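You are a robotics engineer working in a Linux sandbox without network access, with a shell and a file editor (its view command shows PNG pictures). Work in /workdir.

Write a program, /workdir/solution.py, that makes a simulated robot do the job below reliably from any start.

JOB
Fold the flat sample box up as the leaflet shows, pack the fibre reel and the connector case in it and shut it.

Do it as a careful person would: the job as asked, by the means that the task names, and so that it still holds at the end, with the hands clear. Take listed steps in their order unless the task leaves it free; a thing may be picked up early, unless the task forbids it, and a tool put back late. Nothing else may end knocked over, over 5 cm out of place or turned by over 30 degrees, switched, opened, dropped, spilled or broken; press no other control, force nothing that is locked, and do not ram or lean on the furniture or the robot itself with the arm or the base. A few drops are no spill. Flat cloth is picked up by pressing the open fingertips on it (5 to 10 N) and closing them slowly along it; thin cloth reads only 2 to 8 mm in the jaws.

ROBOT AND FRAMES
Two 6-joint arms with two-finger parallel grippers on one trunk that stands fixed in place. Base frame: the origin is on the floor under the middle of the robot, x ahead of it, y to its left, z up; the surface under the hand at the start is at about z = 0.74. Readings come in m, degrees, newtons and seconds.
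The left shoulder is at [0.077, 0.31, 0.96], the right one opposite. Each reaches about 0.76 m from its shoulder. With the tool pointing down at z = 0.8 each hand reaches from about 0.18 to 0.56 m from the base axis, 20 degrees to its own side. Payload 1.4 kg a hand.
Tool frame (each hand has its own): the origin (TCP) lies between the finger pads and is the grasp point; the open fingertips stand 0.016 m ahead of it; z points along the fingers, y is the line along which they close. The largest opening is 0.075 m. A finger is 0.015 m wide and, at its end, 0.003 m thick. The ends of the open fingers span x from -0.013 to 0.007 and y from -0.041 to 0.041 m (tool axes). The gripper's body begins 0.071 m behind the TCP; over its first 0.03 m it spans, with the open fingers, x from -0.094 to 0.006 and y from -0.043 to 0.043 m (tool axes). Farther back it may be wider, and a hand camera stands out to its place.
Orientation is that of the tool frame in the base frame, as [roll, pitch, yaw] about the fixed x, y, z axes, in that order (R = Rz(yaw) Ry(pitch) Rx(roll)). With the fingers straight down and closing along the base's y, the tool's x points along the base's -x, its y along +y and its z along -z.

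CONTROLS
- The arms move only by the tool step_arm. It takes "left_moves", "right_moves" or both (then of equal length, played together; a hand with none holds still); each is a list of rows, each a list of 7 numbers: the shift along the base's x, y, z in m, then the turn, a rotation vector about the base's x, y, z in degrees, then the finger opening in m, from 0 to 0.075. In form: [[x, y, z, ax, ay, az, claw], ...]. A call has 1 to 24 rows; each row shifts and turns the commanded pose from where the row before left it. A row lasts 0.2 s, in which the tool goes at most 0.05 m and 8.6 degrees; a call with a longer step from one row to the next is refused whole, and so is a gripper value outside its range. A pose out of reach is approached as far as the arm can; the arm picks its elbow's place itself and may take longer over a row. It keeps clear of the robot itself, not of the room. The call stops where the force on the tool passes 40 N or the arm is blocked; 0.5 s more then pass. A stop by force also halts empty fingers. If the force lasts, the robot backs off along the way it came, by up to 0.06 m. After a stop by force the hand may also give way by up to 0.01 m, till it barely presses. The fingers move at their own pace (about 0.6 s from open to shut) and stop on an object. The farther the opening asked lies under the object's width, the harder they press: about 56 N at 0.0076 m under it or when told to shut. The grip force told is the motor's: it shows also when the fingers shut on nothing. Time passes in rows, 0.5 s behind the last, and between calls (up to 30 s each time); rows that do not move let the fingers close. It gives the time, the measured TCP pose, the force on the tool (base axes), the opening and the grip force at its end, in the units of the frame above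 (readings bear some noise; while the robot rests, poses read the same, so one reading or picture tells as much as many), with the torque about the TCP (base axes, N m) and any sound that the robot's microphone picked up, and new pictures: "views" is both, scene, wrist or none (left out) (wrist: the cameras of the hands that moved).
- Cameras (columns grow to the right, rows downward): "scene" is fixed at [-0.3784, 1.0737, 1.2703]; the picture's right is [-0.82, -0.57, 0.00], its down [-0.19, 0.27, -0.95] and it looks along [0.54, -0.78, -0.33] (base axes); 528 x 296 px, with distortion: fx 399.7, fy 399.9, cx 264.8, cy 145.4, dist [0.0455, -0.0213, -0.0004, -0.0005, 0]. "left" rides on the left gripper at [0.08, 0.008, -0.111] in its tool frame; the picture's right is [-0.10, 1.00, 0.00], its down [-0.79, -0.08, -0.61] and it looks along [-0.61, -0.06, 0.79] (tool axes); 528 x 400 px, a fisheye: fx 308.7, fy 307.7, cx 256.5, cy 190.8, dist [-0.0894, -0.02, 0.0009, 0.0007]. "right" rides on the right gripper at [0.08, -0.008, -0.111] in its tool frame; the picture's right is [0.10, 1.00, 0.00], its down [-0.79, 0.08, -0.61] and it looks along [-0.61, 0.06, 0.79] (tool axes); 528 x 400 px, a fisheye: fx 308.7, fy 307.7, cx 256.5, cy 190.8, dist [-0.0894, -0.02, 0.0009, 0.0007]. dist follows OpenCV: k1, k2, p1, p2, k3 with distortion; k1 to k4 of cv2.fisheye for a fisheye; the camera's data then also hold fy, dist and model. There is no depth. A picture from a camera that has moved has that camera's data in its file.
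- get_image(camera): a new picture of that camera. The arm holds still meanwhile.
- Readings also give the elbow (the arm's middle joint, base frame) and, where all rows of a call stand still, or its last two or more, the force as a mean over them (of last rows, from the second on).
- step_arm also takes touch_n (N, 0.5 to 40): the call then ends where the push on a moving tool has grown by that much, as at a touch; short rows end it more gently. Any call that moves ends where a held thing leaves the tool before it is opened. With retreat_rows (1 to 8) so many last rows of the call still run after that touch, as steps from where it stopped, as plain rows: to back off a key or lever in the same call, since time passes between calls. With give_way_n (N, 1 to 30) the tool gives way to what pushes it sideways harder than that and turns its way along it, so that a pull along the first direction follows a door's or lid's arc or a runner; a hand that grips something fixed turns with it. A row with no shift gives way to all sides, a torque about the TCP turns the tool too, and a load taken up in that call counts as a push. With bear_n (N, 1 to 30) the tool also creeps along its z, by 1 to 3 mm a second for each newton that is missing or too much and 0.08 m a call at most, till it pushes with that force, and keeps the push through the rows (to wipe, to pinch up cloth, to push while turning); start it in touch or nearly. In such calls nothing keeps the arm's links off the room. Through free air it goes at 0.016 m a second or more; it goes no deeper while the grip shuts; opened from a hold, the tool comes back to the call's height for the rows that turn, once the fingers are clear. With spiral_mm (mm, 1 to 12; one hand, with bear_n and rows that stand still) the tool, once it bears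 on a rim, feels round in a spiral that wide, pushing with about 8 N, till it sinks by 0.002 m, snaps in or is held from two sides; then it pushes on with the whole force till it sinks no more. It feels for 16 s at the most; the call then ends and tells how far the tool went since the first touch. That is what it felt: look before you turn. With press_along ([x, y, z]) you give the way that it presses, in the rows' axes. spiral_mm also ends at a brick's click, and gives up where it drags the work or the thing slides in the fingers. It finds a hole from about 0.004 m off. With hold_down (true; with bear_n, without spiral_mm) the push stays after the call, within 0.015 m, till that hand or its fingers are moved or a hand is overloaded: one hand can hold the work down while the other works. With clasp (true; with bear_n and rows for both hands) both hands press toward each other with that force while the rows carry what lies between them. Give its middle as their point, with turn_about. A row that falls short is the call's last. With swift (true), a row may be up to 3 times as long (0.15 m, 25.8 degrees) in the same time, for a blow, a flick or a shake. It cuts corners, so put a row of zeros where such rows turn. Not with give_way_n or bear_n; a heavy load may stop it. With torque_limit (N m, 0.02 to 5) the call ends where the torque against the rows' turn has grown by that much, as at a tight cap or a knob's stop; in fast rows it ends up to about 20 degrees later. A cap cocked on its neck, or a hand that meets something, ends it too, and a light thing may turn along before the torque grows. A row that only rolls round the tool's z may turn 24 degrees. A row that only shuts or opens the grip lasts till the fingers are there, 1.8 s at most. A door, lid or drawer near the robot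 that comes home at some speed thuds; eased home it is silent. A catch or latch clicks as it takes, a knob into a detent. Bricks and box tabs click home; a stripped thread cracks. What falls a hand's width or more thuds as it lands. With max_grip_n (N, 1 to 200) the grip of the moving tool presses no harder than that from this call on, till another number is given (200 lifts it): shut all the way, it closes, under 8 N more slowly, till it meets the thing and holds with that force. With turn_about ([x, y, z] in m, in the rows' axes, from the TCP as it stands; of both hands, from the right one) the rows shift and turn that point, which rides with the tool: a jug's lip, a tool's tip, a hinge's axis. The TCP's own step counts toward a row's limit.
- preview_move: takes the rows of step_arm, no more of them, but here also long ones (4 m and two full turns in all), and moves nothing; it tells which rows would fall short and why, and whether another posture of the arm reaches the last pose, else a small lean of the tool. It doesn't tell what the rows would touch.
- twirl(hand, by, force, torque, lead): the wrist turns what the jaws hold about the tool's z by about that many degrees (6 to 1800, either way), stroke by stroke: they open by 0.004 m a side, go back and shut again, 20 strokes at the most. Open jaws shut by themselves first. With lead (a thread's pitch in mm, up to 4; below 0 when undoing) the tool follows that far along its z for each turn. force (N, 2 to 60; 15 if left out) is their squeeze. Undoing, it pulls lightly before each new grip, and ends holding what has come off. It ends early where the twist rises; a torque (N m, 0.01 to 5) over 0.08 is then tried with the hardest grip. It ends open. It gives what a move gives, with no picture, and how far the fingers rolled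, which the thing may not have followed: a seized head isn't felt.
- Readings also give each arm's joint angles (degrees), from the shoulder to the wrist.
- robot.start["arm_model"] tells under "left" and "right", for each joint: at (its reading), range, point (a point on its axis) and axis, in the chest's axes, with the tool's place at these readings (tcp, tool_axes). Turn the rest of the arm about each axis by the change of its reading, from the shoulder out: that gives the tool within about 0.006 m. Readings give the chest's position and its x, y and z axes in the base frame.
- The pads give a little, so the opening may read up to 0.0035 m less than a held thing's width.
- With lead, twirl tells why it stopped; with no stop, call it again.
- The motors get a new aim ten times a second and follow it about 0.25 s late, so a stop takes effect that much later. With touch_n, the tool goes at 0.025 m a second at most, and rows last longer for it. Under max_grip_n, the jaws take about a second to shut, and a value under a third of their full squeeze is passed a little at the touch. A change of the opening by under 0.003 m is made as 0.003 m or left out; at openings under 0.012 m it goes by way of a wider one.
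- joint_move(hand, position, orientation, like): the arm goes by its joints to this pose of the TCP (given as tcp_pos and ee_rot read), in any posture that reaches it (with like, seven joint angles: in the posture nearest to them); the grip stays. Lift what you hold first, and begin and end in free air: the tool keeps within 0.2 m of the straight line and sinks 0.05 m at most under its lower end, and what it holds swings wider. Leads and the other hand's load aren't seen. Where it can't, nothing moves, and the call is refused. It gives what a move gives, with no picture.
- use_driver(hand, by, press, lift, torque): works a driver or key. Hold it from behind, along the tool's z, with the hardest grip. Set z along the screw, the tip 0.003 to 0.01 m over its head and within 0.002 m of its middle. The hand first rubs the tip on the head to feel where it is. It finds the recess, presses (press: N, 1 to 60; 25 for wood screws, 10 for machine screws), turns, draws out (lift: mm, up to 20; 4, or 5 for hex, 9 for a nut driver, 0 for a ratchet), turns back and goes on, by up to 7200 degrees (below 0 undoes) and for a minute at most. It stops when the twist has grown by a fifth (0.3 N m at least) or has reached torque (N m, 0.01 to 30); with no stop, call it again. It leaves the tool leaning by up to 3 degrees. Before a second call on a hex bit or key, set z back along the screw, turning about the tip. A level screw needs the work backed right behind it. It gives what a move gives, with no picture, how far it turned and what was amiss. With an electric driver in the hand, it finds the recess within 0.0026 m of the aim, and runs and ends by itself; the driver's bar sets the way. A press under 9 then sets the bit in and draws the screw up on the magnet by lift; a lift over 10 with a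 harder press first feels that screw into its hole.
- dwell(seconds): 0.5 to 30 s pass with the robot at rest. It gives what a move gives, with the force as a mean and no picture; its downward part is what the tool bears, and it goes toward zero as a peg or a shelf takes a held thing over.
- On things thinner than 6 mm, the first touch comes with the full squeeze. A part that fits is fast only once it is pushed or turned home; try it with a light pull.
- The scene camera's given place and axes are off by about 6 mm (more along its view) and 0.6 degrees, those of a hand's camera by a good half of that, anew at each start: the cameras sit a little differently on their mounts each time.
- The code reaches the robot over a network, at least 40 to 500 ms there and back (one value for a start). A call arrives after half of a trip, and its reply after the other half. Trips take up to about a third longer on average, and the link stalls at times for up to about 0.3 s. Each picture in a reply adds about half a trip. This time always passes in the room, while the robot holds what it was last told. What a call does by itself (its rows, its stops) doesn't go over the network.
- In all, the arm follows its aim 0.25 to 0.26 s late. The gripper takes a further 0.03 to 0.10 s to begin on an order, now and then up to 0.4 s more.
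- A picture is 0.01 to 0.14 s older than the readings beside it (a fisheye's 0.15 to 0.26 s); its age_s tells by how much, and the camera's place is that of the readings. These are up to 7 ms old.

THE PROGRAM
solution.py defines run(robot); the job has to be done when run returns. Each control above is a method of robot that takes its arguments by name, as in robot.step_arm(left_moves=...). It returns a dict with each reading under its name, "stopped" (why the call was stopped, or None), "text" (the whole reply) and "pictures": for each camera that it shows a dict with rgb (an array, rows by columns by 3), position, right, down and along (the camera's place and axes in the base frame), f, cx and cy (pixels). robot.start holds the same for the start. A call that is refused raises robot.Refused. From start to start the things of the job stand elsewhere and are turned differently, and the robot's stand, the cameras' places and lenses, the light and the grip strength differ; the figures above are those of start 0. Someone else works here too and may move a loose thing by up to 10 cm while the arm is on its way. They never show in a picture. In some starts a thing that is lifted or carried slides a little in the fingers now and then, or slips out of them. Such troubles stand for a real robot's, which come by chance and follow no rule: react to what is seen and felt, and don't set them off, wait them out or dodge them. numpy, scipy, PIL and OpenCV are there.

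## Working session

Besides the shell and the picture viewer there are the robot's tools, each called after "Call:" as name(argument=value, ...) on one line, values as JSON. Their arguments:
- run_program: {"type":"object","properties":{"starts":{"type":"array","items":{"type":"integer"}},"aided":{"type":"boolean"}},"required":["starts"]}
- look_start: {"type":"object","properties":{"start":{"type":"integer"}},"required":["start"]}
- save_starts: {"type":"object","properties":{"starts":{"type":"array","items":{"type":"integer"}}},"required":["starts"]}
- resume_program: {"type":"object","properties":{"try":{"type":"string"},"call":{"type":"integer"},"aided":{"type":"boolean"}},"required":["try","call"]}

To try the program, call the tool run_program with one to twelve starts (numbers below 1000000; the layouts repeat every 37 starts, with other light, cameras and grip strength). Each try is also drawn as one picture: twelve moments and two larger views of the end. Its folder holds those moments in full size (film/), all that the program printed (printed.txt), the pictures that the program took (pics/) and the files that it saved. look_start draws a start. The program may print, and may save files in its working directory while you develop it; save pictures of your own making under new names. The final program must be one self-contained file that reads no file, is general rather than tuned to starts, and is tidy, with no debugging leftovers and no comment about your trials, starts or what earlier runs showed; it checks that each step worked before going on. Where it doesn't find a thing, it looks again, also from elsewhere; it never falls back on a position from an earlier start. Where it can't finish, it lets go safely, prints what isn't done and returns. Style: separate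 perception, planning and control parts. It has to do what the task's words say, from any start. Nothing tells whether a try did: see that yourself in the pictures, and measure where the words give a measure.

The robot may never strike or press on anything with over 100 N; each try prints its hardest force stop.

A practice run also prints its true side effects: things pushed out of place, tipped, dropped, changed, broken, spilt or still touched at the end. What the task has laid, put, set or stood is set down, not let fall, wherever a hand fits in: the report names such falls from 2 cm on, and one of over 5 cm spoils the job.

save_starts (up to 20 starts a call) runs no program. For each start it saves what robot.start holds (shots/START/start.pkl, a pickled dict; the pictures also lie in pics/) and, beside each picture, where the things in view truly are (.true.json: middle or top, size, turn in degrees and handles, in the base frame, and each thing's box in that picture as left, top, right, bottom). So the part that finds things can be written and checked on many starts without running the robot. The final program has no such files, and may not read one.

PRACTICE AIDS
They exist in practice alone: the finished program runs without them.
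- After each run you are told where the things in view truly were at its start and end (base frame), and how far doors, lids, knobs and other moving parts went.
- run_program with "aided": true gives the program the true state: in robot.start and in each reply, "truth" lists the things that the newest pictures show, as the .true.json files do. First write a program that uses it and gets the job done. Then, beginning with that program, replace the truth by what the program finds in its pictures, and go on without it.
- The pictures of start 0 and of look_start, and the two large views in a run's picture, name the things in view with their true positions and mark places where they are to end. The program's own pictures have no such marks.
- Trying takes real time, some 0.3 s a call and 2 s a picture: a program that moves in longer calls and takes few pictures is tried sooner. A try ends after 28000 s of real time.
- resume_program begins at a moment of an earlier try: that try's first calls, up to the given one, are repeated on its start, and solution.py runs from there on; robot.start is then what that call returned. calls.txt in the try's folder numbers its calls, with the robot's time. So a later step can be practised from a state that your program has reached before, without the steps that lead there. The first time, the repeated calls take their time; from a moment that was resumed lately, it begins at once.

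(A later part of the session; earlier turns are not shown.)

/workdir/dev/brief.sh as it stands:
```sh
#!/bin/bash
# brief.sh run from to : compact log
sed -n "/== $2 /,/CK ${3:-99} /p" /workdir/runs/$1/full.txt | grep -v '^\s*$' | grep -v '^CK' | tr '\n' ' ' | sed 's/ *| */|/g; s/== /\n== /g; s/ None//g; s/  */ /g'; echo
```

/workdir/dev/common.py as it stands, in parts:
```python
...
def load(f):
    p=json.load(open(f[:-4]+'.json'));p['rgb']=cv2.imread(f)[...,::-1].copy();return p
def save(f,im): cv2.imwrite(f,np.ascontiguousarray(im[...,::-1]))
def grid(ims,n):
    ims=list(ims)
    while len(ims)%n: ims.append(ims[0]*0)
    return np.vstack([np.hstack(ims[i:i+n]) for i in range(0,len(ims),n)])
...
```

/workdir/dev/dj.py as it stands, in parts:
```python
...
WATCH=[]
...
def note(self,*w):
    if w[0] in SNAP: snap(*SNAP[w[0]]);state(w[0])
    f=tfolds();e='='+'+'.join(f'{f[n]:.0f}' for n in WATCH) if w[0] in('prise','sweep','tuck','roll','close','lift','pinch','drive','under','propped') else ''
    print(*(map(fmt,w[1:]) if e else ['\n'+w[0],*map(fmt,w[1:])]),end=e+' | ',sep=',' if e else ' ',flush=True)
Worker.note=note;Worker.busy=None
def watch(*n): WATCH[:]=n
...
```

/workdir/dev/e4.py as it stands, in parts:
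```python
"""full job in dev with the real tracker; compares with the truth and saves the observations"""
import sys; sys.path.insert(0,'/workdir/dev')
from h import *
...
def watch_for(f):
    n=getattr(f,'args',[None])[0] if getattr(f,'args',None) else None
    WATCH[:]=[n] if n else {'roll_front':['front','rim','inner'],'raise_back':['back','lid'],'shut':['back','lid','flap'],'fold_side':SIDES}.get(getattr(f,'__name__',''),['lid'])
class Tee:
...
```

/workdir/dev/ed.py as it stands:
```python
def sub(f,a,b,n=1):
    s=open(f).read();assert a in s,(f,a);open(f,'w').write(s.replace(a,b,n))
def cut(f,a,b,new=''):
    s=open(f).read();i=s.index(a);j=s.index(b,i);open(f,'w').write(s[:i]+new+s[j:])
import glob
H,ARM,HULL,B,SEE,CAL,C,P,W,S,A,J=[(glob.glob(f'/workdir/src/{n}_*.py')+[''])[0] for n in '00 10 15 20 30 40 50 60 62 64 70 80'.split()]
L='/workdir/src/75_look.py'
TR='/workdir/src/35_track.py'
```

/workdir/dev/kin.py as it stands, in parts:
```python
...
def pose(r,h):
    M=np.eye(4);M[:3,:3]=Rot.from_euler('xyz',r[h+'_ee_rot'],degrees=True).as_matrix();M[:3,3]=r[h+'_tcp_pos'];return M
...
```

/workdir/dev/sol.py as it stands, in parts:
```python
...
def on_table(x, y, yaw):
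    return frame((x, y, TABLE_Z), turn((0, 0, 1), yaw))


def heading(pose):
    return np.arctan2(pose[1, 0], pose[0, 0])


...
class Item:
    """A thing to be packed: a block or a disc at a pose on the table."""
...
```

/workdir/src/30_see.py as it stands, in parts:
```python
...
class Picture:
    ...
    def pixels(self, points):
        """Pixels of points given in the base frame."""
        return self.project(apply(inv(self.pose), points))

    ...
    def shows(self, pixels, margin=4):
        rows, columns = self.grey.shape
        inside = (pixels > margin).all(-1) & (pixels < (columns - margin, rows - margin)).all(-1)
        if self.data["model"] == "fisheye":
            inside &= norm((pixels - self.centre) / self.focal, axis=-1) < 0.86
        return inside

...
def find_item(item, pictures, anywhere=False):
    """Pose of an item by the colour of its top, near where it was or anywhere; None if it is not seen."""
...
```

```bash
cd /workdir; python3 - <<'E'
import sys;sys.path.insert(0,'/workdir/dev')
from ed import *
sub('/workdir/dev/e4.py',"    WATCH[:]=[n] if n else","    WATCH[:]=[n] if n in PANELS else")
sub('/workdir/dev/dj.py',"Worker.note=note;","def safe_note(s,*w):\n    try: note(s,*w)\n    except Exception as e: print('NOTE?',w[0],repr(e))\nWorker.note=safe_note;")
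E
for s in 37 47 51 57; do bash dev/brief.sh 091_start$s 0 1 | cut -c1-700| sed 's/Traceback.*//'; done; grep -h "sights" runs/091*/full.txt | cut -d'|' -f1 | tr '\n' ' '
```

```text
== 0 looking round Trouble in looking round: 0.0751 is not a number from 0 to 0.075. Trouble in looking round: 0.0751 is not a number from 0 to 0.075. !! 24 ['right row 4 (row 4: joint 4 at its end (1 is at the shoulder); short by 0.013 m and 0.0 degrees)'] sights 12 71|leaflet [520. 20.] [545. 0.] 10|off [-7.1 0.8] -0.0 edge 0.164 leaf [0.545 0. ] -4 
== 1 clearing the table transfer reel 15 right [ 280. -435.] 14|moved [-2. -2.]|grasp 52|landed [-3. 3.]|transfer case 15 right [ 385. -435.] 14|moved [0. 1.]|grasp 48|landed [4. 1.]|

== 0 looking round Trouble in looking round: 0.0751 is not a number from 0 to 0.075. Trouble in looking round: 0.0751 is not a number from 0 to 0.075. !! 22 ['right row 4 (row 4: joint 4 at its end (1 is at the shoulder); short by 0.008 m and 0.0 degrees)'] sights 12 56|leaflet [720. 180.] [690. 200.] 12|off [-13.4 -3.2] -0.3 edge 0.305 leaf [0.69 0.2 ] -4 
== 1 clearing the table transfer case 15 right [ 465. -435.] 14|transfer case 15 right [ 465. -435.] 14|moved [0. 2.]|grasp 47|landed [ 1. -1.]|transfer reel 15 right [ 360. -435.] 14|moved [-6. 0.]|grasp 53|landed [ 1. -3.]|

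== 0 looking round Trouble in looking round: 0.0751 is not a number from 0 to 0.075. Trouble in looking round: 0.0751 is not a number from 0 to 0.075. !! 23 ['right row 4 (row 4: joint 4 at its end (1 is at the shoulder); short by 0.007 m and 0.0 degrees)'] sights 12 33|leaflet [740. 130.] [750. 140.] 16|off [2.8 1.7] 0.3 edge 0.323 leaf [0.75 0.14] -8 
== 1 clearing the table Trouble in clearing the table: the case is not to be seen. fit 88|[75] [0.504 0.238] -156 err -1,-0,-0.5 Trouble in clearing the table: the case is not to be seen. fit 87|[94] [0.504 0.238] -156 err -1,1,-0.2 Trouble in clearing the table: the case is not to be seen. 
== {i} {n}');watch_for(f);assert job.attempt(n,f),'GAVE UP';print();job.lookout.pictures=job.lookout.pictures*(i==0);ck(job,str(i));brief=[f'{i}:{spy.n}'] ~~~~~~~~~~~^^^^^ AssertionError: GAVE UP 

== 0 looking round Trouble in looking round: 0.0751 is not a number from 0 to 0.075. Trouble in looking round: 0.0751 is not a number from 0 to 0.075. !! 24 ['right row 5 (row 5: joint 4 at its end (1 is at the shoulder); short by 0.011 m and 0.0 degrees)'] sights 12 56|leaflet [ 680. -100.] [665. -35.] 6|off [-10.7 -0.7] 0.4 edge 0.263 leaf [ 0.665 -0.035] -4 
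== 1 clearing the table transfer reel 15 right [ 318. -435.] 14|moved [-4. 1.]|grasp 52|landed [-2. 0.]|transfer case 13 right [ 423. -435.] 14|transfer case 13 right [ 423. -435.] 14|moved [ 0. -1.]|grasp 47|landed [1. 0.]|
sights 12 71  sights 12 42  sights 12 44  sights 12 57  sights 12 37  sights 12 52  sights 12 56  sights 12 33  sights 12 56  sights 12 35  
```

```bash
cd /workdir; cat > /tmp/t4.py <<'E'
import sys,glob,pickle;sys.path.insert(0,'/workdir/dev')
from h import *
import common
job=pickle.load(open('runs/091_start51/ck_0.pkl','rb'))[4];P=job.lookout.pictures
it=Item('case',on_table(.45,-.2,0));om=sol.match_shape
def ms(*a): r=om(*a);print(r[0][:2,3],round(np.degrees(heading(r[0]))),r[1]);return r
sol.match_shape=ms
find_item(it,P,True)
ims=[]
for i,p in enumerate(P):
    c,r=p.pixels(np.array([.713,-.16,.764]))
    if p.shows(np.array([c,r])) and not p.hidden[int(r),int(c)]:
        print(i,p.hand,p.pose[:3,3],int(c),int(r),p.blue[int(r)-8:int(r)+8,int(c)-8:int(c)+8].mean());ims.append(cv2.resize(cv2.getRectSubPix(p.rgb,(80,60),(c,r)),None,fx=3,fy=3))
common.save('/tmp/v.png',common.grid(ims,4))
E
python3 /tmp/t4.py; sed -n '/^def plan_view/,/^def search_blank/p' src/30_see.py | grep -v '^$' | head -48
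```

```text
[ 0.713 -0.158] 120 0.617506
[ 0.714 -0.159] 120 0.48150265
0 left [0.2304 0.3873 1.0681] 54 283 0.3203125
3 left [0.3534 0.0092 0.9447] 77 220 0.31640625
4 left [0.5819 0.3499 0.9448] 411 144 0.41796875
5 left [0.4647 0.1217 1.0257] 74 5 nan
11 right [ 0.3793 -0.0088  0.9608] 18 101 0.31640625
12 right [0.3867 0.0251 0.8876] 26 230 0.38671875
14 right [ 0.229  -0.3033  1.0059] 314 224 0.078125
def plan_view(pictures, mask, middle, span, cell, height):
    """Votes on a square grid over the table: 1 where a mask is set, -1 where anything else is in sight.
    Returns the votes and the place of the first cell."""
    steps = np.arange(-span, span, cell)
    grid = np.stack(np.meshgrid(middle[0] + steps, middle[1] + steps, [height], indexing="ij"), -1)[:, :, 0]
    votes, views = np.zeros((2, *grid.shape[:2]), np.float32)
    for picture in pictures:
        pixels = picture.pixels(grid)
        seen = picture.shows(pixels) * (1 - picture.sample(picture.hidden.astype(np.float32), pixels))
        seen /= norm(grid - picture.pose[:3, 3], axis=-1) ** 2
        votes += seen * (2 * picture.sample(getattr(picture, mask).astype(np.float32), pixels) - 1)
        views += seen
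    return votes / (views + 0.1), grid[0, 0, :2]
def match_shape(view, cell, outline, yaws, rim, ignored=None):
    """The pose in which an outline fits a plan view best, and how well (0 to 1)."""
    votes, first = view
    half, best = int((norm(outline, axis=1).max() + rim) / cell) + 1, (None, -1)
    def filled(points, yaw):
        corners = (points @ turn(UP, yaw)[:2, :2].T / cell + half)[:, ::-1]
        return cv2.fillPoly(np.zeros((2 * half + 1,) * 2, np.uint8), [np.round(16 * corners).astype(np.int32)], 1, shift=4)
    for yaw in yaws:
        shape = filled(outline, yaw)
        around = cv2.dilate(shape, cv2.getStructuringElement(cv2.MORPH_ELLIPSE, (2 * int(rim / cell) + 1,) * 2)) - shape
        if ignored is not None:
            shape -= filled(ignored, yaw)
        template = np.float32(shape / shape.sum() - around / around.sum()) / 2
        score = cv2.matchTemplate(votes, template, cv2.TM_CCORR)
        index = np.unravel_index(score.argmax(), score.shape)
        if score[index] > best[1]:
            best = on_table(*(first + cell * (np.array(index) + half)), yaw), score[index]
    return best
def search_blank(pictures, near=None):/tmp/t4.py:13: RuntimeWarning: Mean of empty slice.
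  print(i,p.hand,p.pose[:3,3],int(c),int(r),p.blue[int(r)-8:int(r)+8,int(c)-8:int(c)+8].mean());ims.append(cv2.resize(cv2.getRectSubPix(p.rgb,(80,60),(c,r)),None,fx=3,fy=3))
numpy/_core/_methods.py:144: RuntimeWarning: invalid value encountered in scalar divide
  ret = ret.dtype.type(ret / rcount)
```

View /tmp/v.png

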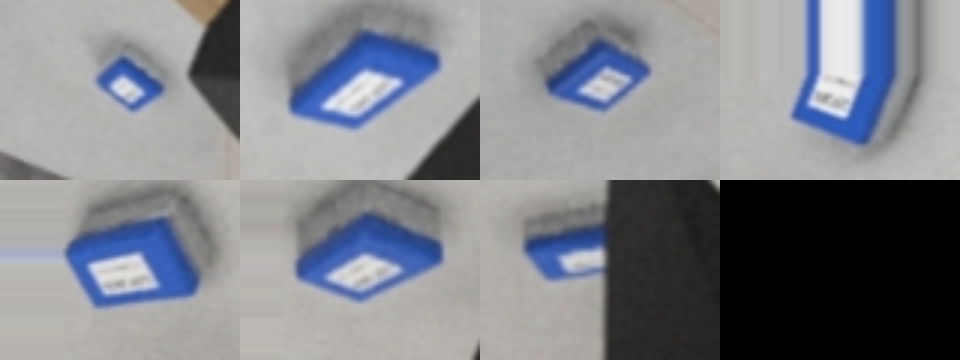

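```bash
cd /workdir && wc -l src/*.py && cat solution.py
```

```text
   117 src/00_head.py
   114 src/10_arm.py
    51 src/15_hull.py
   159 src/20_box.py
   315 src/30_see.py
   253 src/35_track.py
    38 src/40_cal.py
   224 src/50_ctl.py
   255 src/60_plan.py
   491 src/62_ways.py
   329 src/64_steps.py
   440 src/70_act.py
   140 src/75_look.py
   275 src/80_job.py
  3201 total
import sys; sys.path.insert(0,'/workdir/dev')
from e4 import *
def run(robot):
    MODE['scene']=True
    go(robot,15)
```

```bash
cd /workdir && cat src/50_ctl.py
```

```text
# ---------------------------------------------------------------------------
# Control
# ---------------------------------------------------------------------------

def read_pose(reading, hand):
    rotation = Rotation.from_euler("xyz", reading[hand + "_ee_rot"], degrees=True).as_matrix()
    return frame(reading[hand + "_tcp_pos"], rotation)


class Goal:
    """A tool pose with the finger opening and the force that the tool is to exert there.

    The force is given in base axes; it acts at the point `at` of the tool frame.
    `box` is how the box will be by then, where the move itself shifts it.
    """

    def __init__(self, pose, width=None, force=(0, 0, 0), at=(0, 0, TIP), box=None):
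        self.pose, self.width, self.box = pose, width, box
        self.force, self.at = np.asarray(force, float), at
        self.wrench = np.concatenate([self.force, cross(pose[:3, :3] @ at, self.force)])

    def plus(self, force):
        return Goal(self.pose, self.width, self.force + force, self.at, self.box)


class Servo:
    """One soft arm. Its command leads the aim by what friction and the wanted force take."""

    def __init__(self, hand, reading):
        self.hand = hand
        self.command = read_pose(reading, hand)
        self.width = reading[hand + "_width"]
        self.wrench = np.zeros(6)
        self.band = np.radians([[0, -0.1, -0.25, 0, 0, 0], [0] * 6]).T
        self.doubt = np.tile(np.diag(np.radians([0.25, 0.12]) ** 2), (6, 1, 1))
        self.drag = np.zeros(6)
        self.play = np.zeros(6)
        self.aim = self.learnt_at = inverse(hand, self.command)
        self.update(reading)

    def update(self, reading):
        q = np.radians(np.delete(reading[self.hand + "_joint angles"], 2))
        finer = inverse(self.hand, read_pose(reading, self.hand))
        if finer is not None and abs(finer - q).max() < 0.004:
            q = (q + finer) / 2
        commanded = inverse(self.hand, self.command)
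        if commanded is not None:
            self.strain = commanded - q
            self.play = GEAR_PLAY * np.tanh(2 * np.degrees(self.strain))
        self.q = q - self.play

    def row(self, q, width, wrench):
        """The row that aims the joints at q."""
        half = friction_band(q) + GEAR_PLAY + self.band[:, 1]
        self.drag = np.clip(self.drag + 10 * (q - self.aim) / half, -1, 1)
        self.aim, self.width, self.wrench = q, width, wrench
        lead = self.band[:, 0] + self.drag * half
        motors = q + lead + strain_for(self.hand, q, wrench)[0]
        target = forward(self.hand, np.clip(motors, *(JOINT_RANGES + (0.01, -0.01)).T))
        shift = target[:3, 3] - self.command[:3, 3]
        swing = np.degrees(rotation_vector(target @ inv(self.command)))
        self.command = target
        return np.r_[shift, swing, width]

    def learn(self):
        """After a move through free air: what the dragged joints miss is missing in their lead.
        A Kalman filter keeps the middle and the extra width of each joint's friction band."""
        change = min(norm((self.aim - self.learnt_at)[1:4]), 0.5) / np.sin(self.aim[2] - 0.2) ** 2
        self.doubt[:, 0, 0] += (np.array([0.003, 0.008, 0.01, 0.006, 0.003, 0.003]) * change) ** 2 + 0.0005 ** 2
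        self.learnt_at = self.aim
        for j in np.flatnonzero(abs(self.drag) > 0.99):
            sides = np.array([1, np.sign(self.drag[j])])
            gain = self.doubt[j] @ sides / (sides @ self.doubt[j] @ sides + np.radians(0.22) ** 2)
            self.band[j] += gain * np.clip(self.aim[j] - self.q[j], -0.025, 0.025)
            self.doubt[j] -= np.outer(gain, sides @ self.doubt[j])


class Rig:
    """Both arms, driven by true tool poses in the base frame."""

    def __init__(self, robot):
        self.robot, self.reading = robot, robot.start
        self.servos = {hand: Servo(hand, robot.start) for hand in HANDS}
        self.calibration = Calibration()
        self.clicks = 0
        self.first_pictures = {name: Picture(data) for name, data in robot.start["pictures"].items()}
        for hand in HANDS:
            picture = self.first_pictures[hand]
            picture.hand, picture.joints = hand, self.servos[hand].q
            self.calibration.mounts[hand] = find_camera_mount([picture], inv(read_pose(robot.start, hand)) @ picture.told)

    def model(self, hand):
        return self.calibration.models[hand]

    def tool(self, hand):
        """Where the tool is."""
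        return self.model(hand).tool(self.servos[hand].q)

    def aim(self, hand):
        """Where the tool was last sent."""
        return self.model(hand).tool(self.servos[hand].aim)

    def width(self, hand):
        return self.reading[hand + "_width"]

    def joints(self, hand, pose):
        q = self.model(hand).joints(pose)
        if joint_room(q) < 0:
            raise Trouble(f"the {hand} hand cannot reach {pose[:3, 3].round(3)}")
        return q

    def play(self, tracks, carrying=False, **options):
        """Play lists of (joint angles, opening, wrench), one list a hand, side by side; tells whether all went well.
        Unless something is being carried, it does not matter if the fingers lose their hold on the way."""
        rows, sources = {hand: [] for hand in tracks}, []
        for i in range(max(len(track) for track in tracks.values())):
            steps = {hand: self.servos[hand].row(*track[min(i, len(track) - 1)]) for hand, track in tracks.items()}
            parts = int(max(max(norm(s[:3]) / 0.048, norm(s[3:6]) / 8.3) for s in steps.values())) + 1
            sources += [i] * parts
            for hand, step in steps.items():
                rows[hand] += [[float(v) for v in (*step[:6] / parts, step[6])]] * parts
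        for part in np.array_split(range(len(sources)), -(-len(sources) // 24)):
            self.reading = self.robot.step_arm(
                **{hand + "_moves": [moves[i] for i in part] for hand, moves in rows.items()}, **options)
            self.clicks += str(self.reading.get("heard")).count("click")
            upset = self.reading["stopped"] or "out of reach" in self.reading["text"]
            if upset:
                break
        for hand, servo in self.servos.items():
            if upset and hand in tracks:
                servo.command = read_pose(self.reading, hand)
            servo.update(self.reading)
            if upset and hand in tracks:
                servo.aim, servo.drag, servo.wrench = servo.q, np.zeros(6), np.zeros(6)
        lost = re.search(r"row (\d+).*held thing left", str(self.reading["stopped"]))
        if lost and not carrying:
            done = sources[part[0] + min(int(lost[1]), len(part)) - 1]
            return self.play({hand: track[min(done, len(track) - 1):] + track[-1:] for hand, track in tracks.items()}, True, **options)
        return not upset

    def line(self, hand, goals, step=0.008, degrees=3):
        """Track through goals on straight lines from the present aim; it eases out and rests."""
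        servo = self.servos[hand]
        poses, widths, wrenches, marks = [self.aim(hand)], [servo.width], [servo.wrench], [0.0]
        for goal in goals:
            goal = goal if isinstance(goal, Goal) else Goal(goal)
            marks.append(marks[-1] + max(norm(goal.pose[:3, 3] - poses[-1][:3, 3]) / step,
                                         np.degrees(norm(rotation_vector(goal.pose @ inv(poses[-1])))) / degrees,
                                         norm(goal.wrench[:3] - wrenches[-1][:3]) / 4, 0.3))
            poses.append(goal.pose)
            widths.append(widths[-1] if goal.width is None else goal.width)
            wrenches.append(goal.wrench)
        speeds = np.r_[0.5, np.ones(max(0, int(marks[-1] - 0.5))), 0.6, 0.25]
        track = []
        for at in np.interp(np.cumsum(speeds) * marks[-1] / speeds.sum(), marks, range(len(marks))):
            i = min(int(at), len(marks) - 2)
            t = at - i
            track.append((self.joints(hand, blend(poses[i], poses[i + 1], t)),
                          widths[i] + t * (widths[i + 1] - widths[i]),
                          wrenches[i] + t * (wrenches[i + 1] - wrenches[i])))
        return track + track[-1:]

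    def swing(self, hand, way, width):
        """Track through joint angles, for long ways through free air."""
        way = np.array([self.servos[hand].aim, *way])
        marks = np.cumsum([0, *(np.degrees(abs(np.diff(way, axis=0)) / (4, 3.5, 5, 6, 6, 7.5)).max(1) + 0.01)])
        speeds = np.r_[0.35, 0.7, np.ones(max(0, int(marks[-1] - 1.5))), 0.7, 0.4, 0.15, 0]
        at = marks[-1] * np.cumsum(speeds) / speeds.sum()
        joints = np.array([np.interp(at, marks, angles) for angles in way.T]).T
        return [(q, width, np.zeros(6)) for q in joints]

    def move(self, hand, *goals, step=0.008, degrees=3, **options):
        return self.play({hand: self.line(hand, goals, step, degrees)}, **options)

    def grip(self, hand, width, rows=4, **options):
        servo = self.servos[hand]
        return self.play({hand: [(servo.aim, width, servo.wrench)] * rows}, **options)

    def grasp(self, hand, force):
        """Shut the fingers with a force; returns the opening at which they stop."""
        self.grip(hand, 0.0, rows=7, max_grip_n=force)
        return self.width(hand)

    def settle(self, hand, tolerance=0.002, tries=2):
        """In free air, nudge the joints that lie farthest off until the fingertips are where they were sent."""
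        servo = self.servos[hand]
        servo.learn()
        for _ in range(tries):
            error = servo.aim - servo.q
            motion = jacobian(hand, servo.q)
            misses = (motion[:3] + np.cross(motion[3:].T, TIP * self.tool(hand)[:3, 2]).T) * error
            if norm(misses.sum(1)) < tolerance:
                break
            choices = np.array(list(product((0, 1), repeat=6)))
            scatter = (norm(motion[:3], axis=0) * np.radians(0.15)) ** 2
            left = norm((1 - choices) @ misses.T, axis=1) ** 2 + choices @ scatter
            chosen = choices[left.argmin()] > 0
            if not chosen.any():
                break
            same = chosen & (servo.drag * np.sign(error) > 0.99)
            servo.band[same, 0] += 0.4 * error[same]
            servo.drag = np.where(chosen, np.sign(error), 0.6 * servo.drag)
            self.grip(hand, servo.width, rows=2)
            servo.learn()

    def hull(self, hand):
        return self.model(hand).hull(self.servos[hand].q, self.width(hand))

    def camera(self, hand, q):
        return self.model(hand).tool(q) @ self.calibration.mounts[hand]

    def look_from_afar(self):
        """A new picture from the fixed camera."""
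        return Picture(self.robot.get_image(camera="scene")["pictures"]["scene"])

    def look(self, hand):
        """A new picture from a hand's camera, placed by the calibration."""
        picture = Picture(self.robot.get_image(camera=hand)["pictures"][hand])
        picture.hand, picture.joints = hand, self.servos[hand].q
        picture.pose = self.camera(hand, picture.joints)
        picture.hide(self.hull(other(hand)))
        return picture
```

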